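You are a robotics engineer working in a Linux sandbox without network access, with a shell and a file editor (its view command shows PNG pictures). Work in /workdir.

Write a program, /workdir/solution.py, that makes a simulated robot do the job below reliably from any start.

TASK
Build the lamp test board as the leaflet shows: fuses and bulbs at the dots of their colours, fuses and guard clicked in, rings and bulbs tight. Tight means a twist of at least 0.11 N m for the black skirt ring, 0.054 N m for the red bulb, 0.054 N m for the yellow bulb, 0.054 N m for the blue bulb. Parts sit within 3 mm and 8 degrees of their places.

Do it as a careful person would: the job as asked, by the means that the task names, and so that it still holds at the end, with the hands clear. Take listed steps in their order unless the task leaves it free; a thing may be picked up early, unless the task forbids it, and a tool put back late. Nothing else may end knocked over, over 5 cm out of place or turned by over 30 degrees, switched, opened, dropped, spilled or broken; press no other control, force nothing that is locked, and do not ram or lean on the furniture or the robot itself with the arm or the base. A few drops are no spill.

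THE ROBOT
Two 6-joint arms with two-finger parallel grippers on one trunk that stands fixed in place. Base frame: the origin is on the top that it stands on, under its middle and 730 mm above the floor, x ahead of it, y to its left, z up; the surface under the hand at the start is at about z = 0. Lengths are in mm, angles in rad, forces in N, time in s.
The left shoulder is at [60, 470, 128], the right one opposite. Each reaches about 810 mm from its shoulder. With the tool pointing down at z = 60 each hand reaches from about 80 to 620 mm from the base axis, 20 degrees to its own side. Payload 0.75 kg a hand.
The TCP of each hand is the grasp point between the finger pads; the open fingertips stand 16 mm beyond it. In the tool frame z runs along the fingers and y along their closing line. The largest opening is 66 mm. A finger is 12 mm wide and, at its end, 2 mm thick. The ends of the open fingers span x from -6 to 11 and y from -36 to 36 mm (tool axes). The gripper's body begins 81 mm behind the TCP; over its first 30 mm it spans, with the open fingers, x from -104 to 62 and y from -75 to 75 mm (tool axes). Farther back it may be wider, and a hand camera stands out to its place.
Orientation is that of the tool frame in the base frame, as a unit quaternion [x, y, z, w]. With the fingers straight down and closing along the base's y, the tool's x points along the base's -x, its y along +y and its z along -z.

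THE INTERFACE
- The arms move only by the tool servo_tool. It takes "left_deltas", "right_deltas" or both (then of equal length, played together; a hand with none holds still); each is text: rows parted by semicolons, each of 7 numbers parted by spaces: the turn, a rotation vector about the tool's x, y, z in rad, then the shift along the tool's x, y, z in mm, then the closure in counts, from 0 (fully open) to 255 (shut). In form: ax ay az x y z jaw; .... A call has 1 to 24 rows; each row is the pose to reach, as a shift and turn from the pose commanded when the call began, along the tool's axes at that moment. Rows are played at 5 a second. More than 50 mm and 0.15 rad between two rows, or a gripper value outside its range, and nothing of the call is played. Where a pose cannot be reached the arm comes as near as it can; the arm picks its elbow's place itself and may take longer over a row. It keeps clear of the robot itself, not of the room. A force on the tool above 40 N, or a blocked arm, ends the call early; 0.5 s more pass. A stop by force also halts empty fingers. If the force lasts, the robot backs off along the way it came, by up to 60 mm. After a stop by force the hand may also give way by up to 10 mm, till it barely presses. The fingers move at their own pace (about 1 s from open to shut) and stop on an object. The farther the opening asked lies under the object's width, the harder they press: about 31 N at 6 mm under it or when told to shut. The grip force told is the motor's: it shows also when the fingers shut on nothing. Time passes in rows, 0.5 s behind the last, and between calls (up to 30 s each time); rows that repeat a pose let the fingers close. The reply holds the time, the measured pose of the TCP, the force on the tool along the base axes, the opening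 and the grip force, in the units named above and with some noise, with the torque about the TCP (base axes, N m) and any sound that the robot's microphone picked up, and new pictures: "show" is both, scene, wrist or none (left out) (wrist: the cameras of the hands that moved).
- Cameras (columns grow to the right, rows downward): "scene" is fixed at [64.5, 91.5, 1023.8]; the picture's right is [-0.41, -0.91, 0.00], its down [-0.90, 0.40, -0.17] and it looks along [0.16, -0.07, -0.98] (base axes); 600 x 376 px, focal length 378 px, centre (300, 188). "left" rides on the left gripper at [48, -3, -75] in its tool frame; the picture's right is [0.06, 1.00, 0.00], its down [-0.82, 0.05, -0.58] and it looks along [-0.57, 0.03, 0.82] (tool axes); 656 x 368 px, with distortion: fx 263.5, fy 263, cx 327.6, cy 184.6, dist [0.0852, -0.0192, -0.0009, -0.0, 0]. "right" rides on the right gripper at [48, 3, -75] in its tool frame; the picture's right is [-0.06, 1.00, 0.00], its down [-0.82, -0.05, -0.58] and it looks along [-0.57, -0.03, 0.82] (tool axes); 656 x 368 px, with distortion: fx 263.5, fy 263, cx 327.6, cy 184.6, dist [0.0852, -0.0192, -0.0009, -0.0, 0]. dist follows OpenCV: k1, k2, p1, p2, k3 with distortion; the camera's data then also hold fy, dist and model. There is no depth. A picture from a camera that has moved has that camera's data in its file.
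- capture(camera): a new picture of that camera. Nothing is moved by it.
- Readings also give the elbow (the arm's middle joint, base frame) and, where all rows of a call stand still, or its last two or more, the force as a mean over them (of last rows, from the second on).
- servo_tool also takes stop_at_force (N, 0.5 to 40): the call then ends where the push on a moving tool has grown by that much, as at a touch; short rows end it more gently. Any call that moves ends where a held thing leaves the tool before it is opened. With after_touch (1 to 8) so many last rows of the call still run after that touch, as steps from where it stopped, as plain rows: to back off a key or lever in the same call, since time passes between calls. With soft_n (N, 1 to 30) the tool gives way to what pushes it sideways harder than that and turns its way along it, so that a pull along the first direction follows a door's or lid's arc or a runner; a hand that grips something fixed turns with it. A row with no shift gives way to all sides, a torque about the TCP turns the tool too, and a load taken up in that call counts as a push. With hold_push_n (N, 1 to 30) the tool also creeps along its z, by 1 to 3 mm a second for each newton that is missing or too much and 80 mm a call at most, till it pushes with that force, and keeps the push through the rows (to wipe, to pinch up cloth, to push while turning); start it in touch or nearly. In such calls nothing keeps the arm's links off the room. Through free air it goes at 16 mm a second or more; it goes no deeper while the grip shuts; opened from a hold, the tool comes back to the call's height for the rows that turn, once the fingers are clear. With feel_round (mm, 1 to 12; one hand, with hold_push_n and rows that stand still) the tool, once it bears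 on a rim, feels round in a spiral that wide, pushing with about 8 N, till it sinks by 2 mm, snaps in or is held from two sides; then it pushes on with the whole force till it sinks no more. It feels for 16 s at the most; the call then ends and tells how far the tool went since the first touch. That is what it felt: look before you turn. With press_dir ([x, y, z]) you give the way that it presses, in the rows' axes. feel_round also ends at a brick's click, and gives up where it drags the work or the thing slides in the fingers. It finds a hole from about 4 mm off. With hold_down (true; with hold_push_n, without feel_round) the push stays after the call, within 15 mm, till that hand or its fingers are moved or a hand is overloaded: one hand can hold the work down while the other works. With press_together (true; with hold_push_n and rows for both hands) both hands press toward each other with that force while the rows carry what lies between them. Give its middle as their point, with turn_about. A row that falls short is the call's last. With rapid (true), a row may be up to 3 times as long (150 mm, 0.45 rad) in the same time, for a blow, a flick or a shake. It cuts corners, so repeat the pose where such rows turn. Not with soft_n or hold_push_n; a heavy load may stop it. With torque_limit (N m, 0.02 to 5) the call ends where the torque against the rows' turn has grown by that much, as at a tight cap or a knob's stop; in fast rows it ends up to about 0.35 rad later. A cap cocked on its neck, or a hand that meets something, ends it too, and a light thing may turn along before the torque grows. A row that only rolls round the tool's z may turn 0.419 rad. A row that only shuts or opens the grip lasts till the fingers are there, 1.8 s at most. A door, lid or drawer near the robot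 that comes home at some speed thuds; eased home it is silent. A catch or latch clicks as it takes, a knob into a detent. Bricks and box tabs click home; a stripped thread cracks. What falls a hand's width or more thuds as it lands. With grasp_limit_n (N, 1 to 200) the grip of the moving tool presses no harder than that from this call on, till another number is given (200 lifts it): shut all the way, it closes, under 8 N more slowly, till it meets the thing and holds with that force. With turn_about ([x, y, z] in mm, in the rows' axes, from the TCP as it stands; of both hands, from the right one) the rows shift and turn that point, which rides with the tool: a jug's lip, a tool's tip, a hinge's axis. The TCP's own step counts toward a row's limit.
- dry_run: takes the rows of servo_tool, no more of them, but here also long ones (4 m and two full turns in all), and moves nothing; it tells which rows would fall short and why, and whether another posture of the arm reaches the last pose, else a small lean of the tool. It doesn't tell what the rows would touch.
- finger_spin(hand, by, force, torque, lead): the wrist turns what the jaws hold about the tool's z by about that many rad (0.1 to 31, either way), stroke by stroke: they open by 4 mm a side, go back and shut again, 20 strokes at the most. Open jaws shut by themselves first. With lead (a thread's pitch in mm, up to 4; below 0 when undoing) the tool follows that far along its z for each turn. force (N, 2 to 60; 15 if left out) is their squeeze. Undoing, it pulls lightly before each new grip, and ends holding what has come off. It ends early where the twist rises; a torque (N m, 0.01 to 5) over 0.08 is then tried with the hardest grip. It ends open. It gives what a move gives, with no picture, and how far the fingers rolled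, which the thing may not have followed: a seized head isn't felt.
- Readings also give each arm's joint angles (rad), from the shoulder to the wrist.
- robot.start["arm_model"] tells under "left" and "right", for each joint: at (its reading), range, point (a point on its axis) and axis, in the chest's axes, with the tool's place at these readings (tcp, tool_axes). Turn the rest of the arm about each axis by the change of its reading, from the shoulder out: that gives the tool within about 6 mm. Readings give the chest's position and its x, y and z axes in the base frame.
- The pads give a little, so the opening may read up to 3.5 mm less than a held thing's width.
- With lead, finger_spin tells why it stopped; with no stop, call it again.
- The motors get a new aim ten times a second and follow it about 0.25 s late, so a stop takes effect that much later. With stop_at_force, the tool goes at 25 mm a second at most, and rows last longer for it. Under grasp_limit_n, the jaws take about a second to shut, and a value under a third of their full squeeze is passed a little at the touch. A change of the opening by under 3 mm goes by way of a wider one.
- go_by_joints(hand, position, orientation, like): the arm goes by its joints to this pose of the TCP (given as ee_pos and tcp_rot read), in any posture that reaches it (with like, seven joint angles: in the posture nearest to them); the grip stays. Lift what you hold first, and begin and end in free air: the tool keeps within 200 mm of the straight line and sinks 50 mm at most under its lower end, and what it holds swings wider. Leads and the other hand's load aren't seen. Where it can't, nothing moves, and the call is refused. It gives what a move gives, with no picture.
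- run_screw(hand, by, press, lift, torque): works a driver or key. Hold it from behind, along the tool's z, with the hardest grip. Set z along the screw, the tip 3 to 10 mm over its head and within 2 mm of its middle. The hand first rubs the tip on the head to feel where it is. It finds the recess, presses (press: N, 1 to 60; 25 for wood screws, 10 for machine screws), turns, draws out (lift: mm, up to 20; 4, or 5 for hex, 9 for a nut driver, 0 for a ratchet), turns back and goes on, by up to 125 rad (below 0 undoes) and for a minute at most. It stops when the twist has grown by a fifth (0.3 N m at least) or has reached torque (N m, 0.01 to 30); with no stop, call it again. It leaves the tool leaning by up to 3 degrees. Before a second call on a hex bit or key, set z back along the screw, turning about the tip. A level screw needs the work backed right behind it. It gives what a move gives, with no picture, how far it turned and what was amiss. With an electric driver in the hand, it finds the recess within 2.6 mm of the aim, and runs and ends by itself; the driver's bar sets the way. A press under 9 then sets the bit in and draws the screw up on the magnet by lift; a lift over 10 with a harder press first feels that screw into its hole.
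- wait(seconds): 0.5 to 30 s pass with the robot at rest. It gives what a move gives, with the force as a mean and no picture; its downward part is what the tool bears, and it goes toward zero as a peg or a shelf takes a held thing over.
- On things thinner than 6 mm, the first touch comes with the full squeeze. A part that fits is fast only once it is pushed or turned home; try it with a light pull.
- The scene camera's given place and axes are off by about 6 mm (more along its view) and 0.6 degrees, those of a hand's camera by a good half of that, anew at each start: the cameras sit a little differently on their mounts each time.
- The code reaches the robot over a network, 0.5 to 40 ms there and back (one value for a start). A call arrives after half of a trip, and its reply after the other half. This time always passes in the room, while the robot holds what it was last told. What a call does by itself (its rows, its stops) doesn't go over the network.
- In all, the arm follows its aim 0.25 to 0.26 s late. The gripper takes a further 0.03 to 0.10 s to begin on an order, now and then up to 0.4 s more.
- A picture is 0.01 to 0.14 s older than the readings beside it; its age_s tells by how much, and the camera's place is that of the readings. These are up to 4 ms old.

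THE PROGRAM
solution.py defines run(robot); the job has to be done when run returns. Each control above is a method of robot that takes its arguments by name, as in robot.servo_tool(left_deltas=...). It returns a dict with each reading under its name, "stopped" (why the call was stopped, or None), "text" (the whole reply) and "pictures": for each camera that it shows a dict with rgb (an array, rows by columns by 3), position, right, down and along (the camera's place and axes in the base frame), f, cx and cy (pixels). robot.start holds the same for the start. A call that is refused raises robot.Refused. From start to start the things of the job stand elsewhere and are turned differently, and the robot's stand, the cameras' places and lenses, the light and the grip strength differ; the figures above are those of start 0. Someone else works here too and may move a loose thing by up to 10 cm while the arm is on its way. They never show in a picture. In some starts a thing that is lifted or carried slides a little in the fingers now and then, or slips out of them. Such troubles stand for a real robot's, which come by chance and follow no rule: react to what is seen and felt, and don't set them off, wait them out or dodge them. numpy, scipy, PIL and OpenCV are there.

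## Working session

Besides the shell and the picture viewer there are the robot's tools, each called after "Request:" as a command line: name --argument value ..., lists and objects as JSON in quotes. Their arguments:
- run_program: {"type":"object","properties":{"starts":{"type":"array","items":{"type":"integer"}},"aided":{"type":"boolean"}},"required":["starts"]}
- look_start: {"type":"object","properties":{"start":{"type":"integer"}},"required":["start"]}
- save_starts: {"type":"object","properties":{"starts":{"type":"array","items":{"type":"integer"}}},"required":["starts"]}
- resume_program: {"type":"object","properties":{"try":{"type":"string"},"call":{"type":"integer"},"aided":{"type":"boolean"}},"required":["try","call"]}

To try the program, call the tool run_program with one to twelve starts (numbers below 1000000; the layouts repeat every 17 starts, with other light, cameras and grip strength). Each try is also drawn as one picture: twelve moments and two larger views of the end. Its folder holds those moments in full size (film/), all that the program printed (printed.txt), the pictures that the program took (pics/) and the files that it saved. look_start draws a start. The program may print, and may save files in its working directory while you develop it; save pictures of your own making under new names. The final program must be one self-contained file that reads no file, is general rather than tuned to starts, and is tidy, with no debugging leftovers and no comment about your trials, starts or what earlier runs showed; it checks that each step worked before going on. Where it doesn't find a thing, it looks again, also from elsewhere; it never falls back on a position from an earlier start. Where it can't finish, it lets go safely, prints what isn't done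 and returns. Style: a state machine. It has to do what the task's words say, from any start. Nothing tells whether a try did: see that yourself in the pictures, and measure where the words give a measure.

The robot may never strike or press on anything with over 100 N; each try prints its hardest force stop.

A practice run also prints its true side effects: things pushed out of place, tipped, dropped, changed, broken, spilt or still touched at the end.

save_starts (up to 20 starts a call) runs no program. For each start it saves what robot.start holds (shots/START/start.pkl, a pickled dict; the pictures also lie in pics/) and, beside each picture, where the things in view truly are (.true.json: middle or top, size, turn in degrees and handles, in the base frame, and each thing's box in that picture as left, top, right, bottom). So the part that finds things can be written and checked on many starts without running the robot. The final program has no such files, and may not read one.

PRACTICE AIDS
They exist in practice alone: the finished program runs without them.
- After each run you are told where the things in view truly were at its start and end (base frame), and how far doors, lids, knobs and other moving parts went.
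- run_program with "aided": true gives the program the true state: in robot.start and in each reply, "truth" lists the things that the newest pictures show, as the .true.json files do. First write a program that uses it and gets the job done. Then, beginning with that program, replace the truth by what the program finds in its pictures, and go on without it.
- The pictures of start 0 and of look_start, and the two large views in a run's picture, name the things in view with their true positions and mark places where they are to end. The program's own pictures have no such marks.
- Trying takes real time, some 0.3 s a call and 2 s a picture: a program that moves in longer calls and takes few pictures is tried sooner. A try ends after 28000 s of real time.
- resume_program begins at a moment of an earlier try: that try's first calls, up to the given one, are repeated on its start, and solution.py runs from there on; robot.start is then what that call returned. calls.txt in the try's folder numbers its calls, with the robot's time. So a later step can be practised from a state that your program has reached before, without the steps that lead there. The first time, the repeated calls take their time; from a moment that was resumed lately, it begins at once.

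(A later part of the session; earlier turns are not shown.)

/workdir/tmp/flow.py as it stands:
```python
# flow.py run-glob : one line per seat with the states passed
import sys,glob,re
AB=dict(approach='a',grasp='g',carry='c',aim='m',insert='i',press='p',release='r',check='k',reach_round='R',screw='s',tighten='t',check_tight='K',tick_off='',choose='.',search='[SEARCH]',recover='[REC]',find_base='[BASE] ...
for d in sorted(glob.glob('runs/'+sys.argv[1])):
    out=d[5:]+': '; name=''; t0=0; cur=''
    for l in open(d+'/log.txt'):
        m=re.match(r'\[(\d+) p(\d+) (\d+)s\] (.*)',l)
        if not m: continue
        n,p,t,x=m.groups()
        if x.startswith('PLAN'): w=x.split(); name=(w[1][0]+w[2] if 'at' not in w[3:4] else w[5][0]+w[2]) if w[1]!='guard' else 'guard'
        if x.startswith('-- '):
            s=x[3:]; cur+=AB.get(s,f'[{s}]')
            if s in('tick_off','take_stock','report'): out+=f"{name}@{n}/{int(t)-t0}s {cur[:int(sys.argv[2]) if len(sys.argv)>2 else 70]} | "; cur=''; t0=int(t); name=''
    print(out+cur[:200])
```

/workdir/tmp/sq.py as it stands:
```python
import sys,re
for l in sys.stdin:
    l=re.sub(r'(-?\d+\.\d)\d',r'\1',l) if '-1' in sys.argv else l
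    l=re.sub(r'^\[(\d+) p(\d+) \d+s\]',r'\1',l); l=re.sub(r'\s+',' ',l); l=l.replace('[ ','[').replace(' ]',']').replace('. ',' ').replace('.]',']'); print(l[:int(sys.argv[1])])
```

```bash
cd /workdir && sed -n 280,312p src/g_parts.py; cat src/c_arm.py
```

```text
    name, period = "black ring", None
    middle, half, contrast = 16 * Z, (20, 20), 0.5
    corners = patch = lathe((22, 0), (21.2, 27))
    handle, depth, width = 19 * Z, 9.0, 42.5
    seat_height, entry = 33.0, 10.0
    thread = Thread(pitch=2.0, turns=2.0, tight=0.11, squeeze=18.0, play=0.0)

    def cue(self, view):
        return (view.saturation * view.value < 32) & (view.value < 135)

    def edges(self, eye):
        foot, far, near = (circle(Z * 2.5, 21.9, -BRIGHT, 48), circle(Z * 27.2, 20.9, -unit([1, 0.2, -0.3]), 64),
                           circle(Z * 27.2, 20.9, ANY, 64))
        return joined([far[~facing(far, eye)], near[facing(near, eye)], circle(Z * 27.2, 16.8, ANY, 48),
                       flanks(eye, 2 * Z, 26 * Z, 21.3, -BRIGHT, weight=0.6), foot[facing(foot, eye, 0.1)]])


class Bulb(Kind):
    period = None
    middle, half, contrast = 50.5 * Z, (20, 20), 0.75
    patch = lathe(*((22.3 * np.cos(angle), 50.5 + 22.3 * np.sin(angle)) for angle in np.linspace(-1.3, 1.3, 7)))
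    corners = np.vstack([patch, lathe((8, 0), (13.3, 6))])
    rests = ((shift(0, 0, 3), 1), (shift(0, 0, 12) @ pose(turn(Y * np.radians(78))), 12))
    spread = np.array([5, 5, 4, 0.02, 0.02, 0.3])
    handle, depth, width = middle, 8.0, 44.0
    pitches = Kind.pitches + (0.6, -0.6, 0.75, -0.75)
    seat_height, entry, sunk = 35.5, 11.0, 27.0
    rack, floats = 75.0, True
    stances = np.array([turn(level(2.4 * k) * np.arccos(1 - k / 1500)) for k in range(1900)])  # from upright to lying
    thread = Thread(pitch=3.6, turns=1.5, tight=0.054, squeeze=12.0, play=0.16)

    def __init__(self, colour):
        self.colour, self.name = colour, f"{colour} bulb"
from b_view import *

# ---------------------------------------------------------------- the arms

JOINTS = [0, 1, 3, 4, 5, 6]
OPEN = 66.0
FINGER_END = 16.0
STIFFNESS = np.array([43.0, 265.0, 227.0, 10.0, 37.0, 10.0]) * 1000  # N mm per rad
FRICTION = np.array([5.0, 12.0, 9.0, 1.5, 2.0, 4.5]) / 1000  # rad by which a moving joint trails its aim
SLIDING, TOUCH = 0.011, 0.014  # the shoulder's lead that lets it sink, and that on top of it for a light push
ROLL = np.eye(6)[5]
ROW_SHIFT, ROW_TURN, ROWS_A_CALL = 40.0, 0.125, 21


class Trouble(Exception):
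    """A step did not go as planned."""


class Chain:
    """The geometry of one arm."""

    def __init__(self, model, chest):
        at, points, axes = (np.array(model[key], float)[JOINTS] for key in ("at", "point", "axis"))
        self.limits = np.array(model["range"], float)[JOINTS]
        self.shoulder = points[1] + np.round(chest)
        self.sense = np.sign(axes[0, 2])
        upper = turn(-Y * at[1]) @ turn(-axes[0] * at[0]) @ (points[2] - points[1])
        self.upper = upper * [1, 0, 1]
        self.fore = length(points[4] - points[2])
        self.hand = length(model["tcp"] - points[4])

    def frames(self, q):
        """The tool's pose, and a point on each joint's axis with that axis."""
        links = (0 * Z, self.upper, self.fore * Z, 0 * Z, 0 * Z, self.hand * Z)
        roll = self.sense * Z
        R, place, points, axes = np.eye(3), self.shoulder, [], []
        for angle, axis, link in zip(q, (roll, Y, Y, roll, Y, roll), links):
            points.append(place)
            axes.append(R @ axis)
            R = R @ turn(axis * angle)
            place = place + R @ link
        return pose(R, place), np.array(points), np.array(axes)

    def tool(self, q):
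        return self.frames(q)[0]

    def jacobian(self, q):
        T, points, axes = self.frames(q)
        return np.vstack([np.cross(axes, T[:3, 3] - points).T, axes.T])

    def solve(self, T, margin=None):
        """Joint angles of a tool pose; with a margin, None unless they keep that far from their limits."""
        wrist = T[:3, 3] - self.hand * T[:3, 2] - self.shoulder
        span, upper = length(wrist), length(self.upper)
        cosine = (span ** 2 - upper ** 2 - self.fore ** 2) / (2 * upper * self.fore)
        bend = np.arccos(np.clip(cosine, -1, 1))
        crook = np.arctan2(self.upper[0], self.upper[2])
        lift = np.arctan2(self.fore * np.sin(bend), upper + self.fore * np.cos(bend))
        waist = heading(wrist)
        shoulder = np.arctan2(length(wrist[:2]), wrist[2]) - lift - crook
        R = (turn(Z * waist) @ turn(Y * (shoulder + bend + crook))).T @ T[:3, :3]
        q = np.array([waist, shoulder, bend + crook, np.arctan2(R[1, 2], R[0, 2]),
                      np.arccos(np.clip(R[2, 2], -1, 1)), np.arctan2(R[2, 1], -R[2, 0])])
        q[[0, 3, 5]] *= self.sense
        if margin is None:
            return q
        free = np.all(q > self.limits[:, 0] + margin) and np.all(q < self.limits[:, 1] - margin)
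        return q if free and bend > 0.25 + margin and q[4] > 0.2 + margin and abs(q[3]) < 1.9 else None

    def sag(self, q):
        """How far each joint's aim lies from the joint under the arm's own weight."""
        elbow = (turn(Y * q[1]) @ self.upper)[0]
        fore = self.fore * np.sin(q[1] + q[2])
        return np.array([0, -0.0572 * elbow - 0.0242 * fore, -0.036 * fore, 0, 0, 0]) / 1000


class Arm:
    """One arm with its gripper. Poses are true ones: the joints' zero offsets are allowed for."""

    def __init__(self, robot, name):
        start = robot.start
        self.robot, self.name = robot, name
        self.chain = Chain(start["arm_model"][name], start["chest position"])
        self.side = np.sign(self.chain.shoulder[1])
        self.offsets = np.zeros(6)
        self.jaw, self.snaps = OPEN, 0
        self.take(start)
        self.told_mount = inverse(self.chain.tool(self.q)) @ View(start["pictures"][name]).told
        self.mount = self.told_mount
        self.lose_aim()

    def take(self, reply):
        def reading(key):
            return reply[f"{self.name}_{key}"]

        q = np.array(reading("joint angles"))[JOINTS]
        T, rotation = self.chain.tool(q), Rotation.from_quat(reading("tcp_rot")).as_matrix()
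        miss = np.r_[reading("ee_pos") - T[:3, 3], turn_vector(rotation @ T[:3, :3].T), np.zeros(6)]
        trust = np.repeat([1 / 0.06, 1 / 0.0007, 1 / 0.0006, 1 / 0.0006], 3)
        slopes = np.vstack([self.chain.jacobian(q), np.eye(6)]) * trust[:, None]
        self.q = q + np.linalg.lstsq(slopes, miss * trust, rcond=None)[0]
        self.width, self.grip = reading("width"), reading("grip_force")
        self.force, self.twist = np.array(reading("ft_force")), float(reading("torque") @ rotation[:, 2])
        self.stopped = reply.get("stopped")
        self.snaps += any(line.startswith("heard") and ("snap" in line or "click" in line) for line in reply["text"].splitlines())

    def lose_aim(self):
        """The commanded pose is no longer known exactly."""
        self.aim = self.q + self.chain.sag(self.q)
        self.way = np.zeros(6)
        self.aim_known = False

    def fix_aim(self):
        """In free air: commands the pose outright, so that it is known again."""
        if self.aim_known:
            return
        aim = self.q + self.chain.sag(self.q)
        T = self.chain.tool(aim)
        try:
            reply = self.robot.go_by_joints(hand=self.name, position=T[:3, 3].tolist(), like=np.insert(aim, 2, 0).tolist(),
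                                            orientation=Rotation.from_matrix(T[:3, :3]).as_quat().tolist())
        except self.robot.Refused:
            return
        self.take(reply)
        self.aim, self.aim_known = aim, not reply["stopped"]

    @property
    def tool(self):
        return self.chain.tool(self.q + self.offsets)

    def camera_at(self, q):
        return self.chain.tool(q + self.offsets) @ self.mount

    def solve(self, T, margin=None):
        """Motor angles of a true tool pose."""
        q = self.chain.solve(T, margin)
        if q is None:
            return None
        q = q - self.offsets
        return q if margin is None else self.chain.solve(self.chain.tool(q), margin)

    def rows(self, aims):
        origin = inverse(self.chain.tool(self.aim))
        closure = int(np.clip(round((OPEN - self.jaw) / 0.26), 0, 255))
        rows, last = [], np.zeros(3)
        for aim in aims:
            step = pose_step(origin @ self.chain.tool(aim))
            last = min(step[3:], step[3:] - 2 * np.pi * unit(step[3:]), key=lambda vector: length(vector - last))
            rows.append(" ".join(f"{v:.5f}" for v in (*last, *step[:3])) + f" {closure}")
        return ";".join(rows)

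    def play(self, aims, **options):
        """Plays joint aims as rows."""
        rows, last = [], self.aim
        for aim in aims:
            step = pose_step(inverse(self.chain.tool(last)) @ self.chain.tool(aim))
            count = 1 + int(max(length(step[:3]) / 47, length(step[3:]) / (0.143 if length(step[:5]) > 1e-6 else 0.41)))
            rows += [last + (aim - last) * (k + 1) / count for k in range(count)]
            last = aim
        for first in range(0, len(rows), ROWS_A_CALL):
            part = rows[first:first + ROWS_A_CALL]
            reply = self.robot.servo_tool(**{f"{self.name}_deltas": self.rows(part)}, **options)
            self.take(reply)
            self.aim = part[-1]
            if reply["stopped"] or "out of reach" in reply["text"]:
                self.lose_aim()
                raise Trouble(f"the {self.name} arm stopped: {reply['stopped'] or 'it cannot get there'}")
        return reply

    def follow(self, path):
        """Takes the motors through these angles, with aims that lead by the sag and the friction."""
        lead, last, begin = self.aim - self.q - self.chain.sag(self.q), self.q, self.q
        way, aims = self.way, []
        for q in path:
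            step = q - last
            toward = np.sign(step) * FRICTION * 0.85 - lead
            turning = (np.sign(step) != way) & (toward * step > 0)
            lead = lead + np.clip(toward, *np.outer([-1, 1], np.abs(step) * np.where(turning, 12.0, 0.03)))
            way = np.where(np.sign(step) == way, way, 0)
            aims.append(q + self.chain.sag(q) + lead)
            last = q
        self.play(aims)
        moved = (self.q - begin) * np.sign(step) > 0.0015
        self.way = np.where(moved & (lead * step > 0), np.sign(step), 0)

    def between(self, first, last, share):
        """Motor angles part of the way along a straight line of the tool, which rolls the way its joint allows."""
        a, b = self.chain.tool(first), self.chain.tool(last)
        lean = turn(turn_vector(turn_onto(a[:3, 2], b[:3, 2])) * share)
        q = self.chain.solve(pose(lean @ a[:3, :3], a[:3, 3] + (b[:3, 3] - a[:3, 3]) * share))
        q[5] = first[5] + (last[5] - first[5]) * share
        return q

    def straight(self, first, last, pace=ROW_SHIFT):
        """Motor angles, row by row, on the straight way between two postures, easing in and out."""
        a, b = self.chain.tool(first), self.chain.tool(last)
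        distance = length(b[:3, 3] - a[:3, 3])
        poses = [self.chain.tool(self.between(first, last, share)) for share in np.linspace(0, 1, 5)]
        angle = sum(length(pose_step(inverse(p) @ n)[3:]) for p, n in zip(poses, poses[1:]))
        count = max(1, int(np.ceil(max(1.3 * distance / pace, 1.1 * angle / ROW_TURN) + min(distance / 8, 2.0))))
        speed = np.minimum(np.minimum(np.arange(count) + 1, 0.6 * (count - np.arange(count))), np.clip(count / 4, 1.5, 3))
        return [self.between(first, last, share) for share in np.cumsum(speed) / speed.sum()]

    def move(self, goal, pace=ROW_SHIFT):
        self.follow(self.straight(self.q, self.solve(goal), pace))

    def can_take(self, postures):
        """Asks the robot which of these neighbouring postures the arm can take without meeting the robot itself."""
        home = self.solve(pointing_down((260, 250 * self.side, 200), -0.8 * self.side))
        way = [self.between(self.aim, home, 0.5), home, self.between(home, postures[0], 0.5)]
        reply = self.robot.dry_run(**{f"{self.name}_deltas": self.rows(way + list(postures))})
        short = re.search(r"fall short: row ([\d, ]+)", reply["text"])
        #D if short: log('  dry', reply['text'])
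        rows = [int(row) for row in re.findall(r"\d+", short[1])] if short else []
        return np.array([len(way) + index + 1 not in rows for index in range(len(postures))])

    def wrist_trim(self, aside):
        """The turn of the wrist, which has the least friction, that shifts the tool sideways by this much."""
        trim = np.linalg.lstsq(self.chain.jacobian(self.q + self.offsets)[:3, 3:5], aside, rcond=0.2)[0]
        return np.r_[0, 0, 0, trim, trim[0] * -np.cos(self.q[4])]

    def shoulder_way(self):
        """How the tool moves for each rad that the shoulder alone lowers it."""
        return self.chain.jacobian(self.q + self.offsets)[:3, 1]

    def aside(self, goal):
        """How far beside a goal the shoulder alone would lower the tool."""
        miss, way = goal[:3, 3] - self.tool[:3, 3], self.shoulder_way()
        return miss - way * miss[2] / way[2]

    def resting_aim(self):
        """The aim with which the shoulder and the elbow stick where they are."""
        return np.r_[self.aim[0], (self.q + self.chain.sag(self.q))[1:3], self.aim[3:]]

    def sinking_aim(self, lead):
        """The aim with which the shoulder sinks by this angle or pushes, while the elbow is only braced."""
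        return self.resting_aim() + [0, SLIDING + lead, 0.4 * lead, 0, 0, 0]

    def trim(self, goal, within):
        """Trims the wrist till the shoulder would lower the tool onto the goal. Tiny steps need a leap of the roll."""
        for _ in range(7):
            miss, twist = self.aside(goal), pose_step(inverse(self.tool) @ goal)[5] * self.chain.sense
            if length(miss) <= within and abs(twist) < 0.014 * within:
                return
            aim = self.resting_aim() + 0.8 * (self.wrist_trim(miss) + twist * ROLL)
            self.play([aim - np.copysign(0.04, self.q[5]) * ROLL, aim, aim])

    def line_up(self, goal, above, within):
        """Brings the tool so far above a goal that the shoulder alone can do the rest."""
        q = self.solve(goal)
        way = self.chain.jacobian(q + self.offsets)[:3, 1]
        self.follow(self.straight(self.q, q + np.eye(6)[1] * above / way[2], 25.0))
        self.trim(goal, within)

    def sink(self, gate, depth=0.0):
        """Lowers the tool through a pose and so far beyond it, or till it rests on something with a light push.

        Only the shoulder is driven, as that shoves nothing aside; the wrist makes up for its arc afterwards.
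        """
        extra, made_up = 0.0, 0.0
        for _ in range(10):
            before, way = self.tool[2, 3], self.shoulder_way()
            beyond = gate[2, 3] - before
            if beyond > depth - 0.9:
                return
            lead = min((beyond - depth) / way[2] + extra, TOUCH)
            trim = self.wrist_trim(way * [1, 1, 0] / way[2] * max(beyond - made_up, 0))
            made_up = max(beyond, made_up)
            self.play([self.sinking_aim(share * lead) + trim for share in (0.5, 1)])
            if before - self.tool[2, 3] < 0.7:
                if lead == TOUCH:
                    return
                extra += 0.004

    def rest(self):
        """Takes the push off the tool where it stands."""
        self.play([self.q + self.chain.sag(self.q)])
        self.way = np.zeros(6)

    def press(self, force):
        """Pushes straight down on what the tool rests on."""
        lead = self.chain.jacobian(self.q + self.offsets)[2] * -force / STIFFNESS
        aim = self.q + self.chain.sag(self.q) + lead + np.eye(6)[1] * SLIDING * 0.6
        self.play([(self.aim + aim) / 2, aim, aim])

    def set_jaw(self, opening, squeeze=200):
        self.jaw = opening
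        self.play([self.aim], grasp_limit_n=squeeze)

    def roll(self, angle, pace, **options):
        """Turns the last joint alone to this angle, by so many rad a row; tells whether the torque stopped it."""
        count = int(abs(angle - self.aim[5]) / pace) + 1
        try:
            self.play(list(np.linspace(self.aim, np.r_[self.aim[:5], angle], count + 1)[1:]), **options)
        except Trouble:
            if "torque" not in (self.stopped or ""):
                raise
            self.aim = self.q
        return bool(self.stopped)
```

Request:
run_program --starts '[41,40,36,37,38]' --aided true

```text
start 41: the program ran to its end; ended at 683 s after 386 calls; force stops 0; side effects: none; picture: runs/020_start41/film.png
truly, at the start (base frame, mm): wooden lamp base middle [103.0, 227.0, 17.0], turned -70.0 degrees; cream holder foot middle [208.0, -17.0, 12.0], turned 120.0 degrees; brass lamp shell middle [218.0, -240.0, 13.0], turned 133.0 degrees; cream holder foot middle [299.0, 301.0, 12.0], turned -177.0 degrees; brass lamp shell middle [214.0, -126.0, 13.0], turned -40.0 degrees; cream holder foot middle [403.0, 296.0, 12.0], turned 143.0 degrees; brass lamp shell middle [413.0, -318.0, 13.0], turned 158.0 degrees; black skirt ring middle [305.0, -305.0, 14.0], turned -14.0 degrees; red bulb middle [360.0, 87.0, 41.0], turned -71.0 degrees; red fuse middle [278.0, -162.0, 14.0], turned -120.0 degrees; black skirt ring middle [340.0, -232.0, 14.0], turned -102.0 degrees; yellow bulb middle [380.0, 31.0, 41.0], turned -71.0 degrees; yellow fuse middle [340.0, -55.0, 12.0], turned 70.0 degrees; black skirt ring middle [487.0, -281.0, 14.0], turned -2.0 degrees; blue bulb middle [337.0, 208.0, 20.0], turned 12.0 degrees; blue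 fuse middle [304.0, -119.0, 14.0], turned -120.0 degrees
truly, at the end (base frame, mm): wooden lamp base middle [192.0, 187.0, 17.0], turned -70.0 degrees; cream holder foot middle [247.0, 106.0, 31.0], turned 109.0 degrees; cream holder foot middle [299.0, 301.0, 12.0], turned -177.0 degrees; brass lamp shell middle [214.0, -126.0, 13.0], turned -40.0 degrees; cream holder foot middle [403.0, 296.0, 12.0], turned 143.0 degrees; brass lamp shell middle [414.0, -231.0, 13.0], turned 120.0 degrees; black skirt ring middle [247.0, 106.0, 43.0], turned 20.0 degrees; red bulb middle [349.0, 88.0, 41.0], turned -70.0 degrees; red fuse middle [293.0, -183.0, 14.0], turned -108.0 degrees; black skirt ring middle [340.0, -232.0, 14.0], turned -102.0 degrees; yellow bulb middle [370.0, 31.0, 41.0], turned -69.0 degrees; yellow fuse middle [153.0, 172.0, 31.0], turned -70.0 degrees; black skirt ring middle [487.0, -281.0, 14.0], turned -2.0 degrees; blue bulb middle [248.0, 106.0, 66.0], turned -38.0 degrees; blue fuse middle [309.0, -135.0, 14.0], turned -108.0 degrees; clear fuse guard middle [430.0, -110.0, 11.0], turned -71.0 degrees
The lamp test board is built.

start 40: the program ran to its end; ended at 479 s after 287 calls; force stops 0; side effects: none; picture: runs/020_start40/film.png
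truly, at the start (base frame, mm): wooden lamp base middle [208.0, 84.0, 17.0], turned 95.0 degrees; cream holder foot middle [133.0, 345.0, 12.0], turned 97.0 degrees; brass lamp shell middle [54.0, -217.0, 13.0], turned 19.0 degrees; cream holder foot middle [340.0, 382.0, 12.0], turned 165.0 degrees; brass lamp shell middle [109.0, -286.0, 13.0], turned -21.0 degrees; cream holder foot middle [394.0, 299.0, 12.0], turned -82.0 degrees; brass lamp shell middle [420.0, -299.0, 13.0], turned 151.0 degrees; black skirt ring middle [168.0, -121.0, 14.0], turned -47.0 degrees; red bulb middle [334.0, 166.0, 41.0], turned -88.0 degrees; red fuse middle [278.0, -233.0, 5.0], turned 26.0 degrees; black skirt ring middle [190.0, -210.0, 14.0], turned -97.0 degrees; yellow bulb middle [336.0, 106.0, 41.0], turned -88.0 degrees; yellow fuse middle [357.0, -2.0, 5.0], turned -103.0 degrees; black skirt ring middle [342.0, -251.0, 14.0], turned -72.0 degrees; blue bulb middle [332.0, 226.0, 41.0], turned -88.0 degrees; blue fuse middle [321.0, -27.0, 14.0], turned -92.0 degrees
truly, at the end (base frame, mm): wooden lamp base middle [208.0, 84.0, 17.0], turned 95.0 degrees; cream holder foot middle [133.0, 345.0, 12.0], turned 97.0 degrees; brass lamp shell middle [54.0, -221.0, 13.0], turned 22.0 degrees; cream holder foot middle [340.0, 382.0, 12.0], turned 165.0 degrees; brass lamp shell middle [109.0, -286.0, 13.0], turned -21.0 degrees; cream holder foot middle [185.0, 82.0, 31.0], turned -86.0 degrees; brass lamp shell middle [185.0, 82.0, 40.0], turned -87.0 degrees; black skirt ring middle [169.0, -122.0, 14.0], turned -47.0 degrees; red bulb middle [334.0, 166.0, 41.0], turned -88.0 degrees; red fuse middle [278.0, -233.0, 5.0], turned 26.0 degrees; black skirt ring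 middle [190.0, -210.0, 14.0], turned -97.0 degrees; yellow bulb middle [56.0, -189.0, 19.0], turned 39.0 degrees; black skirt ring middle [185.0, 82.0, 43.0], turned -23.0 degrees; blue bulb middle [332.0, 226.0, 41.0], turned -88.0 degrees; clear fuse guard middle [418.0, 6.0, 11.0], turned -74.0 degrees; bulb stand middle [334.0, 166.0, 10.0], turned -88.0 degrees
Not done: yellow bulb at the yellow dot

start 36: the program ran to its end; ended at 613 s after 335 calls; force stops 0; side effects: none; picture: runs/020_start36/film.png
truly, at the start (base frame, mm): wooden lamp base middle [255.0, -80.0, 17.0], turned -90.0 degrees; cream holder foot middle [293.0, 143.0, 12.0], turned 156.0 degrees; brass lamp shell middle [42.0, -175.0, 13.0], turned 77.0 degrees; cream holder foot middle [176.0, 274.0, 12.0], turned 107.0 degrees; brass lamp shell middle [473.0, -385.0, 13.0], turned -156.0 degrees; cream holder foot middle [353.0, 284.0, 12.0], turned -166.0 degrees; brass lamp shell middle [10.0, -114.0, 13.0], turned -101.0 degrees; black skirt ring middle [237.0, -321.0, 14.0], turned 88.0 degrees; red bulb middle [406.0, 4.0, 41.0], turned -84.0 degrees; red fuse middle [395.0, -252.0, 5.0], turned -92.0 degrees; black skirt ring middle [320.0, -291.0, 14.0], turned 12.0 degrees; yellow bulb middle [413.0, -56.0, 41.0], turned -84.0 degrees; yellow fuse middle [370.0, -125.0, 14.0], turned -90.0 degrees; black skirt ring middle [366.0, -361.0, 14.0], turned 167.0 degrees; blue bulb middle [259.0, 219.0, 37.0], turned -15.0 degrees; blue fuse middle [370.0, -175.0, 14.0], turned -90.0 degrees
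truly, at the end (base frame, mm): wooden lamp base middle [255.0, -80.0, 17.0], turned -90.0 degrees; cream holder foot middle [279.0, -175.0, 31.0], turned 89.0 degrees; brass lamp shell middle [42.0, -175.0, 13.0], turned 77.0 degrees; cream holder foot middle [176.0, 274.0, 12.0], turned 107.0 degrees; cream holder foot middle [353.0, 284.0, 12.0], turned -166.0 degrees; brass lamp shell middle [10.0, -114.0, 13.0], turned -101.0 degrees; black skirt ring middle [237.0, -321.0, 14.0], turned 88.0 degrees; red bulb middle [401.0, 4.0, 41.0], turned -84.0 degrees; red fuse middle [395.0, -252.0, 5.0], turned -92.0 degrees; black skirt ring middle [320.0, -291.0, 14.0], turned 12.0 degrees; yellow bulb middle [407.0, -56.0, 41.0], turned -84.0 degrees; yellow fuse middle [370.0, -125.0, 14.0], turned -90.0 degrees; black skirt ring middle [279.0, -175.0, 43.0], turned -164.0 degrees; blue bulb middle [279.0, -175.0, 66.0], turned 118.0 degrees; blue fuse middle [370.0, -175.0, 14.0], turned -90.0 degrees; clear fuse guard middle [436.0, -197.0, 11.0], turned -92.0 degrees
The lamp test board is built.

start 37: the program ran to its end; ended at 481 s after 289 calls; force stops 0; side effects: none; picture: runs/020_start37/film.png
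truly, at the start (base frame, mm): wooden lamp base middle [292.0, 89.0, 17.0], turned -93.0 degrees; cream holder foot middle [231.0, 358.0, 12.0], turned 122.0 degrees; brass lamp shell middle [161.0, 16.0, 13.0], turned 13.0 degrees; cream holder foot middle [157.0, 222.0, 12.0], turned 171.0 degrees; brass lamp shell middle [163.0, -73.0, 13.0], turned -178.0 degrees; cream holder foot middle [428.0, 374.0, 12.0], turned -62.0 degrees; brass lamp shell middle [350.0, -196.0, 13.0], turned 49.0 degrees; black skirt ring middle [265.0, -132.0, 14.0], turned 14.0 degrees; red bulb middle [461.0, 194.0, 41.0], turned -80.0 degrees; red fuse middle [424.0, -63.0, 14.0], turned -82.0 degrees; black skirt ring middle [345.0, -131.0, 14.0], turned -89.0 degrees; yellow bulb middle [472.0, 135.0, 41.0], turned -80.0 degrees; yellow fuse middle [410.0, 36.0, 14.0], turned -82.0 degrees; black skirt ring middle [416.0, -140.0, 14.0], turned -83.0 degrees; blue bulb middle [451.0, 253.0, 41.0], turned -80.0 degrees; blue fuse middle [417.0, -13.0, 14.0], turned -82.0 degrees
truly, at the end (base frame, mm): wooden lamp base middle [292.0, 89.0, 17.0], turned -93.0 degrees; cream holder foot middle [271.0, 238.0, 31.0], turned 102.0 degrees; brass lamp shell middle [293.0, 126.0, 34.0], turned 70.0 degrees; cream holder foot middle [280.0, 51.0, 34.0], turned -114.0 degrees; brass lamp shell middle [171.0, -41.0, 15.0], turned 86.0 degrees; cream holder foot middle [399.0, 316.0, 12.0], turned -72.0 degrees; brass lamp shell middle [278.0, -205.0, 13.0], turned 142.0 degrees; black skirt ring middle [322.0, 88.0, 33.0], turned 30.0 degrees; red bulb middle [331.0, 185.0, 56.0], turned -86.0 degrees; red fuse middle [424.0, -62.0, 14.0], turned -83.0 degrees; black skirt ring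 middle [134.0, -167.0, 22.0], turned -172.0 degrees; yellow bulb middle [510.0, 99.0, 19.0], turned 169.0 degrees; yellow fuse middle [409.0, 36.0, 14.0], turned -82.0 degrees; black skirt ring middle [325.0, -24.0, 33.0], turned -62.0 degrees; blue bulb middle [292.0, 41.0, 58.0], turned -152.0 degrees; blue fuse middle [392.0, 34.0, 5.0], turned -81.0 degrees
The lamp test board is built.

start 38: the program ran to its end; ended at 477 s after 293 calls; force stops 0; side effects: none; picture: runs/020_start38/film.png
truly, at the start (base frame, mm): wooden lamp base middle [305.0, 70.0, 17.0], turned -90.0 degrees; cream holder foot middle [482.0, 329.0, 12.0], turned -69.0 degrees; brass lamp shell middle [134.0, 5.0, 13.0], turned -162.0 degrees; cream holder foot middle [500.0, 115.0, 12.0], turned -88.0 degrees; brass lamp shell middle [188.0, -173.0, 13.0], turned 120.0 degrees; cream holder foot middle [353.0, 267.0, 12.0], turned -76.0 degrees; brass lamp shell middle [189.0, -24.0, 13.0], turned 165.0 degrees; black skirt ring middle [63.0, -92.0, 14.0], turned -94.0 degrees; red bulb middle [436.0, 167.0, 41.0], turned -92.0 degrees; red fuse middle [402.0, -59.0, 14.0], turned -92.0 degrees; black skirt ring middle [330.0, -156.0, 14.0], turned 6.0 degrees; yellow bulb middle [434.0, 107.0, 41.0], turned -92.0 degrees; yellow fuse middle [404.0, 41.0, 14.0], turned -92.0 degrees; black skirt ring middle [413.0, -172.0, 14.0], turned -100.0 degrees; blue bulb middle [438.0, 227.0, 41.0], turned -92.0 degrees; blue fuse middle [403.0, -9.0, 14.0], turned -92.0 degrees
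truly, at the end (base frame, mm): wooden lamp base middle [305.0, 70.0, 17.0], turned -90.0 degrees; cream holder foot middle [392.0, 173.0, 12.0], turned -91.0 degrees; brass lamp shell middle [187.0, 48.0, 13.0], turned -139.0 degrees; cream holder foot middle [498.0, 27.0, 19.0], turned -96.0 degrees; brass lamp shell middle [301.0, -47.0, 32.0], turned 149.0 degrees; cream holder foot middle [342.0, 77.0, 37.0], turned -95.0 degrees; brass lamp shell middle [274.0, 45.0, 47.0], turned -106.0 degrees; black skirt ring middle [70.0, 2.0, 14.0], turned 161.0 degrees; red bulb middle [474.0, 75.0, 19.0], turned -176.0 degrees; red fuse middle [402.0, -59.0, 14.0], turned -92.0 degrees; black skirt ring middle [335.0, 23.0, 42.0], turned 19.0 degrees; yellow bulb middle [390.0, 90.0, 39.0], turned -57.0 degrees; yellow fuse middle [404.0, 41.0, 14.0], turned -92.0 degrees; black skirt ring middle [392.0, -176.0, 14.0], turned -93.0 degrees; blue bulb middle [533.0, 333.0, 19.0], turned 147.0 degrees; clear fuse guard middle [299.0, 47.0, 30.0], turned -94.0 degrees
The lamp test board is built.
```

```bash
cd /workdir && cd tmp && python3 flow.py '020*' | cut -c1-1500; cat lg.sh w.sh
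```

```text
#!/bin/bash
# lg.sh run pattern width
grep -E "$2" runs/$1/log.txt | python3 tmp/sq.py ${3:-170} -1
#!/bin/bash
# w.sh run from to pattern width
tmp/lg.sh $1 "$4" ${5:-160} 2>/dev/null | awk -v a=$2 -v b=$3 '$1>=a && $1<=b' | sed 's/the commanded pose is now the measured one//'
```

```bash
cd /workdir && python3 tmp/flow.py '020*' | cut -c1-1500; tmp/lg.sh 020_start41 'TOW|towed|closed|rolled|TIGHT|SWEEP|sized|TROUBLE' 190
```

```text
020_start36: @57/110s [survey][take_stock] | bfoot@102/88s [tow_base].agcmir.agcmirk | bshell@127/30s .agcmirk | bring@187/88s .agcmirkRssstK | bbulb@280/153s .[size_up].agcmir.[size_up].[SEARCH].agcmirkRsstK | @335/144s .[finish][report] | 
020_start37: @57/110s [survey][take_stock] | ybulb@289/371s [tow_base].agc.agc.agc.agc.agc.agc.agc.agc.agc.agc.agc.[size_up].agc.[ | 
020_start38: @57/111s [survey][take_stock] | rbulb@293/366s [tow_base].agc.agc.agc.agc.agc.agc.agc.agc.agc.agc.agc.[size_up].[size | 
020_start40: @58/112s [survey][take_stock] | yfoot@86/65s [tow_base].agcmirk | yshell@113/37s .agcmirk | yring@176/93s .agcmirkRssstK | ybulb@287/172s .[size_up].agcmirk[SEARCH].[size_up].a[REC][REC][REC][REC][REC][REC][R | 
020_start41: @49/95s [survey][take_stock] | yfuse@143/162s [tow_base][BASE][go_on][tow_base][BASE][go_on][tow_base][BASE][go_on][ | bfoot@168/27s .agcmirk | bshell@198/39s .a[SEARCH].agcmirk | bring@264/102s .agcmirkRssstK | bbulb@337/125s .[size_up].a.agcmirkRsstK | @386/133s .[finish][report] | 
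49 TOW 103.7 [103.3 -37.6 0] left [77.3 164.6 34 103.3 147.4 0] 
58 closed [-0.7 -2.2 -0.1] w 19.8 33.1 F [0.3 0.5 0] tw 0.0 lead [0 -0 -0 -0 0 0] 
59 towed [-10.3 -2.1 -0.8] w 19.8 33.0 F [-9.8 10.2 3.9] tw -0.3 lead [-23 9 -9 -14 -11 -14] 
63 TOW 18.4 [10 0 0] left [169.9 127.3 34 102 148.3 0] 
72 closed [-0.7 -2.1 -0.7] w 19.8 32.8 F [-1.4 3 -1.6] tw -0.0 lead [0 -0 0 -0 -0 1] 
73 towed [-10.6 -2.2 -0.7] w 19.8 33.2 F [-8.8 11.3 5.4] tw -0.2 lead [-27 12 -11 -9 -8 -14] 
77 TOW 18.3 [10 0 0] left [168.9 126.9 34 102.4 148 0] 
86 closed [-0.8 -3.4 -0.7] w 19.8 32.8 F [-1.6 5 -1.7] tw -0.0 lead [1 -0 0 -0 -1 0] 
87 towed [-10.6 -3.5 -0.7] w 19.8 33.3 F [-9.6 10.7 3.1] tw -0.2 lead [-26 12 -10 -10 -9 -11] 
91 TOW 18.3 [10 0 0] left [167.5 125.9 34 102.7 147.9 0] 
100 closed [-0.7 -0.6 -0.6] w 19.8 33.4 F [-0.7 3.9 -2.1] tw -0.1 lead [0 -0 0 0 0 0] 
101 towed [-10.6 -0.6 -0.6] w 19.8 32.4 F [-9.6 10.6 4] tw -0.3 lead [-26 13 -12 -10 -7 -10] 
128 closed [-1.4 -0.1 -0.0] w 11.0 33.2 F [-0.3 2.6 -0.4] tw 0.0 lead [-0 -1 6 3 -7 -2] 
151 closed [1.3 -1.0 -1.3] w 33.8 32.4 F [-1.5 5.1 -0.6] tw -0.0 lead [0 -5 3 1 -4 1] 
183 closed [-1.2 0.2 -1.0] w 27.9 32.8 F [-2.4 -0.7 2.3] tw 0.0 lead [0 1 -0 -4 -3 9] 
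208 closed [-1.4 -1.2 -2.4] w 41.6 32.8 F [0.3 -1.2 -0.8] tw 0.0 lead [-0 -1 1 1 -6 -1] 
225 SWEEP left -2.6 5.2 
238 rolled [0.0 -0.5 3.1] w 42.0 16.4 F [1.6 -2.1 7.6] tw -0.1 lead [-1 11 8 -1 -2 -9] by 5.2 turned 519 tw -109 False 
246 rolled [1.2 -0.8 -0.7] w 42.9 16.2 F [-0.3 3.6 4.8] tw -0.0 lead [2 11 7 2 -1 -7] by 5.2 turned 1039 tw -39 False 
254 rolled [-0.5 -0.1 0.5] w 42.0 15.0 F [-2.3 3.5 7.1] tw -0.1 lead [-0 14 7 -2 -10 -8] by 1.7 turned 1216 tw -176 False 
255 rolled [0.9 -1.5 0.7] w 41.0 16.3 F [1 -2.9 2.3] tw 0.0 lead [0 15 10 0 0 0] by 0.8 turned 1285 tw 4 True 
256 rolled [0.9 -1.6 0.7] w 41.0 16.1 F [3.2 -7.1 3] tw 0.1 lead [-0 15 9 0 1 10] by -0.0 turned 1282 tw 186 False 
257 rolled [0.8 -1.1 0.8] w 41.2 16.8 F [0.9 -1.3 2.4] tw 0.0 lead [0 15 10 0 0 0] by 0.2 turned 1286 tw 53 True 
258 rolled [0.5 -0.9 0.5] w 41.4 17.5 F [-1.8 0.2 1.4] tw -0.6 lead [-1 14 10 0 -1 -30] by 0.0 turned 1291 tw -612 False 
259 rolled [0.5 -0.9 0.5] w 41.4 17.6 F [-1.4 -0.3 0.7] tw -0.2 lead [-0 14 9 0 -1 -8] by -0.0 turned 1291 tw -276 False 
264 TIGHT black ring at the blue dot 1291 0.6 [0.4 -0.2 -1] base 192,187 -70 | foot 95,24 z19-43 y179 t0 | shell 95,24 z27-52 y178 t0 | ring 95,24 z29-56 y90 t0 
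266 sized 1.0 0.7 -0.8 [-75.8 -31.9 0] (-1,-0,-5;0) 
268 sized 0.9 1.4 -2.4 [-75.4 -27.1 0] (-1,5,-6;0) 
271 sized 0.9 2.0 -3.8 [-75.4 -27.1 0] (-12,-4,-9;0) 
285 closed [0.8 0.4 1.0] w 43.3 32.7 F [0.4 0.6 3.5] tw -0.0 lead [1 -1 1 -4 -0 13] 
308 SWEEP left -2.6 5.2 
318 rolled [0.2 -0.4 0.0] w 43.9 9.6 F [-0.4 0.5 3.3] tw -0.0 lead [1 10 5 -1 3 -7] by 5.2 turned 519 tw -78 False 
327 rolled [1.7 0.0 -0.2] w 43.7 9.8 F [-2.4 3.1 5.1] tw -0.0 lead [1 11 5 6 3 -13] by 3.8 turned 901 tw -77 False 
328 rolled [1.4 -0.3 -0.8] w 42.8 9.8 F [-1.3 0.3 0.9] tw -0.0 lead [0 14 10 0 0 0] by 0.8 turned 973 tw -29 True 
329 rolled [1.4 -0.6 -0.8] w 42.8 10.2 F [-0.2 0.3 0.1] tw 0.0 lead [0 14 10 -2 1 10] by -0.0 turned 970 tw 86 False 
330 rolled [1.6 0.0 -0.7] w 42.8 9.6 F [-1.1 3.9 -1.1] tw 0.0 lead [0 14 10 0 0 0] by 0.2 turned 974 tw 14 True 
331 rolled [1.5 0.4 -0.8] w 42.8 10.3 F [-1.7 2 0.3] tw -0.4 lead [0 14 10 0 -2 -15] by 0.0 turned 981 tw -404 False 
332 rolled [2.1 0.5 -0.7] w 42.8 10.9 F [0.1 1.3 0.4] tw 0.0 lead [1 15 9 1 -0 10] by -0.1 turned 973 tw 73 False 
337 TIGHT blue bulb at the blue dot 973 0.9 [-0.4 -0.5 -2.6] base 192,187 -70 | foot 95,24 z19-43 y179 t0 | shell 95,25 z27-52 y176 t0 | ring 95,24 z29-56 y90 t0 | bulb 95,25 z30-103 y32 t0 
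```

```bash
cd /workdir && tmp/w.sh 020_start40 130 290 'rolled|TIGHT|sized|TROUBLE|PLAN|seen|held|sunk|lined|RESULT|again|stock|closed|grasp ' 230 | head -70
```

```text
134 sunk [0.6 -0.3 -0.5] w 41.8 31.6 F [-2.9 -12.8 5.1] tw 0.1 lead [-3 24 7 0 -2 -1] 
138 RESULT black ring at the yellow dot 0.8 [-0.2 -0.5 -0.7] [0.3 0.6 0] base 208,84 95 | foot 0,23 z19-43 y-180 t0 | shell 0,23 z27-52 y-181 t0 | ring 0,23 z33-60 y-117 t0 
150 rolled [0.9 -0.2 0.7] w 42.1 16.0 F [-0.7 2.6 3.8] tw -0.1 lead [2 11 7 1 -2 -11] by 5.2 turned 519 tw -126 False 
158 rolled [-0.0 0.1 -0.7] w 42.8 15.6 F [-1.2 1.5 5.8] tw -0.1 lead [0 12 6 -2 -1 -7] by 5.2 turned 1038 tw -157 False 
166 rolled [0.1 -0.5 -2.2] w 42.8 15.1 F [0 1.5 6.3] tw -0.1 lead [1 15 4 2 -2 -15] by 1.7 turned 1215 tw -148 False 
167 rolled [0.6 -1.0 -3.8] w 42.1 16.4 F [-1.4 4.1 0.3] tw 0.0 lead [0 15 10 0 0 0] by 0.8 turned 1287 tw 63 True 
168 rolled [0.9 -1.1 -3.8] w 42.1 16.5 F [-0.6 2.4 0.3] tw 0.2 lead [1 15 10 -1 0 11] by -0.0 turned 1285 tw 207 False 
169 rolled [0.6 -0.8 -3.7] w 42.5 17.9 F [-0.6 4.2 -0.8] tw 0.0 lead [0 15 10 0 0 0] by 0.2 turned 1290 tw 62 True 
170 rolled [0.6 -0.2 -3.8] w 42.5 18.3 F [-1.4 1.4 1.1] tw -0.5 lead [1 14 11 -2 -5 -26] by 0.0 turned 1296 tw -513 False 
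171 rolled [0.6 -0.3 -3.8] w 42.5 18.3 F [-0.1 -0.1 1.2] tw -0.0 lead [1 14 10 -1 -3 -11] by -0.0 turned 1295 tw -71 False 
176 TIGHT black ring at the yellow dot 1295 0.8 [-0.0 -0.0 -0.9] base 208,84 95 | foot 0,23 z19-43 y-181 t0 | shell 0,23 z27-52 y-182 t0 | ring 0,23 z29-56 y-119 t0 
176 PLAN yellow bulb at the yellow dot 0.0 left True [332.5 106.6 2.4 0 -0 -60] [181.9 83.4 35.5 0 0 -84.3] [0.5 0 58.5 0 180 0] 
178 sized 0.8 0.5 0.0 [-87.3 -50.7 -0] (0,-3,-4;0) 
180 sized 0.8 0.3 0.2 [-87.3 -50.7 -0] (0,6,-3;0) 
183 sized 0.6 -0.1 -0.3 [76.2 -34.4 0] (-7,0,-0;0) 
183 PLAN yellow bulb at the yellow dot 2.5 left True [353.1 153.8 49 85.5 32.3 -72.2] [181.9 83.4 35.5 0 0 -69.3] [29 0 49.7 -0 -145.6 -0] 
187 seen 1.0 0.8 [45.4 -20.3 45.1 -82.3 -36.9 66.8] (-3,2,-0;0) 
191 grasp [-0.9 0.1 0.0] w 61.6 0.0 F [-2.1 3.4 -0.2] tw -0.0 lead [-0 -0 0 0 0 -1] 
192 closed [-0.9 0.1 0.0] w 42.5 33.7 F [1.3 -1.9 0.5] tw 0.0 lead [0 0 0 -0 1 -1] 
195 held 0.5 0.5 0 [-0.2 -0.4 0.3] [0.3 -0.8 -2.2] handle [0.1 0.4 8.8] 
197 lined [0.0 -0.0 12.9] w 42.5 32.5 F [-0.5 4.9 -0.1] tw 0.0 lead [-7 0 -2 12 -7 -12] [0.0 -0.0 0] 
199 sunk [-0.8 0.5 -3.3] w 42.5 33.2 F [-2.4 -1.1 4.1] tw -0.0 lead [-7 5 3 3 -1 -4] 
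200 held 0.5 0.5 0 [0.8 -0.5 -0.3] [0 0.5 -0.0] handle [1.1 0.3 8.1] 
200 again [-2.5 -0.4 -3.5] [0.1 1.7 -0.1] base 208,84 95 | foot 0,23 z19-43 y-181 t0 | shell 0,23 z27-52 y-182 t0 | bulb -13,26 z46-117 y-114 t82 | ring 0,23 z29-56 y-119 t0 
204 RESULT yellow bulb at the yellow dot 0.0 [-0.4 1.1 -3.7] [0.0 0.1 0] base 208,84 95 | foot 0,23 z19-43 y-181 t0 | shell 0,23 z27-52 y-182 t0 | ring 0,23 z29-56 y-118 t0 
206 RESULT yellow bulb at the yellow dot 0.0 [-0.4 -0.1 -2.7] [0 -0 0] base 208,84 95 | foot 0,23 z19-43 y-181 t0 | shell 0,23 z27-52 y-182 t0 | ring 0,23 z29-56 y-118 t0 
209 RESULT yellow bulb at the yellow dot 0.0 [0 0.0 0.0] [0 0 -0] base 208,84 95 | foot 0,23 z19-43 y-181 t0 | shell 0,23 z27-52 y-182 t0 | ring 0,23 z29-56 y-118 t0 
211 RESULT yellow bulb at the yellow dot 0.0 [0 0 0] [-0 0 -0] base 208,84 95 | foot 0,23 z19-43 y-181 t0 | shell 0,23 z27-52 y-182 t0 | ring 0,23 z29-56 y-118 t0 
213 stock yellow bulb 
215 stock yellow bulb 
218 stock yellow bulb 
221 stock yellow bulb 
223 stock yellow bulb 
225 stock yellow bulb 
227 stock yellow bulb 
229 stock yellow bulb 
231 stock yellow bulb 
233 stock yellow bulb 
235 stock yellow bulb 
238 stock yellow bulb 0.8(-10,-7,1;0) 0.6(none at [57 -158 -7]) 
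238 PLAN yellow bulb at the yellow dot 2.5 left True [48 -230.9 12.3 -63.8 -52.4 -59.4] [181.9 82.9 35.5 -0 -0 -129.3] [-28 0 49.7 0 145.6 0] 
240 sized 0.9 0.6 -1.2 [-24.3 9.3 0] (-2,-1,-4;0) 
242 sized 0.9 1.3 -2.5 [-36.8 -68.0 0] (-4,-4,-5;0) 
242 PLAN yellow bulb at the yellow dot 2.1 right True [82.6 -210.7 5.4 -18.2 -76 -25.3] [181.9 82.9 35.5 -0 -0 -144.3] [-21.5 0 53.5 0 154.2 0] 
248 TROUBLE the right arm stopped: it cannot get there 
249 TROUBLE the right arm stopped: it cannot get there 
250 TROUBLE the right arm stopped: it cannot get there 
251 TROUBLE the right arm stopped: it cannot get there 
252 TROUBLE the right arm stopped: it cannot get there 
253 TROUBLE the right arm stopped: it cannot get there 
254 TROUBLE the right arm stopped: it cannot get there 
255 TROUBLE the right arm stopped: it cannot get there 
256 TROUBLE the right arm stopped: it cannot get there 
257 TROUBLE the right arm stopped: it cannot get there 
258 TROUBLE the right arm stopped: it cannot get there 
259 TROUBLE the right arm stopped: it cannot get there 
260 TROUBLE the right arm stopped: it cannot get there 
261 TROUBLE the right arm stopped: it cannot get there 
262 TROUBLE the right arm stopped: it cannot get there 
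263 TROUBLE the right arm stopped: it cannot get there 
264 TROUBLE the right arm stopped: it cannot get there 
265 TROUBLE the right arm stopped: it cannot get there 
266 TROUBLE the right arm stopped: it cannot get there 
267 TROUBLE the right arm stopped: it cannot get there 
268 TROUBLE the right arm stopped: it cannot get there 
269 TROUBLE the right arm stopped: it cannot get there 
270 TROUBLE the right arm stopped: it cannot get there 
271 TROUBLE the right arm stopped: it cannot get there 
272 TROUBLE the right arm stopped: it cannot get there 
273 TROUBLE the right arm stopped: it cannot get there 
```

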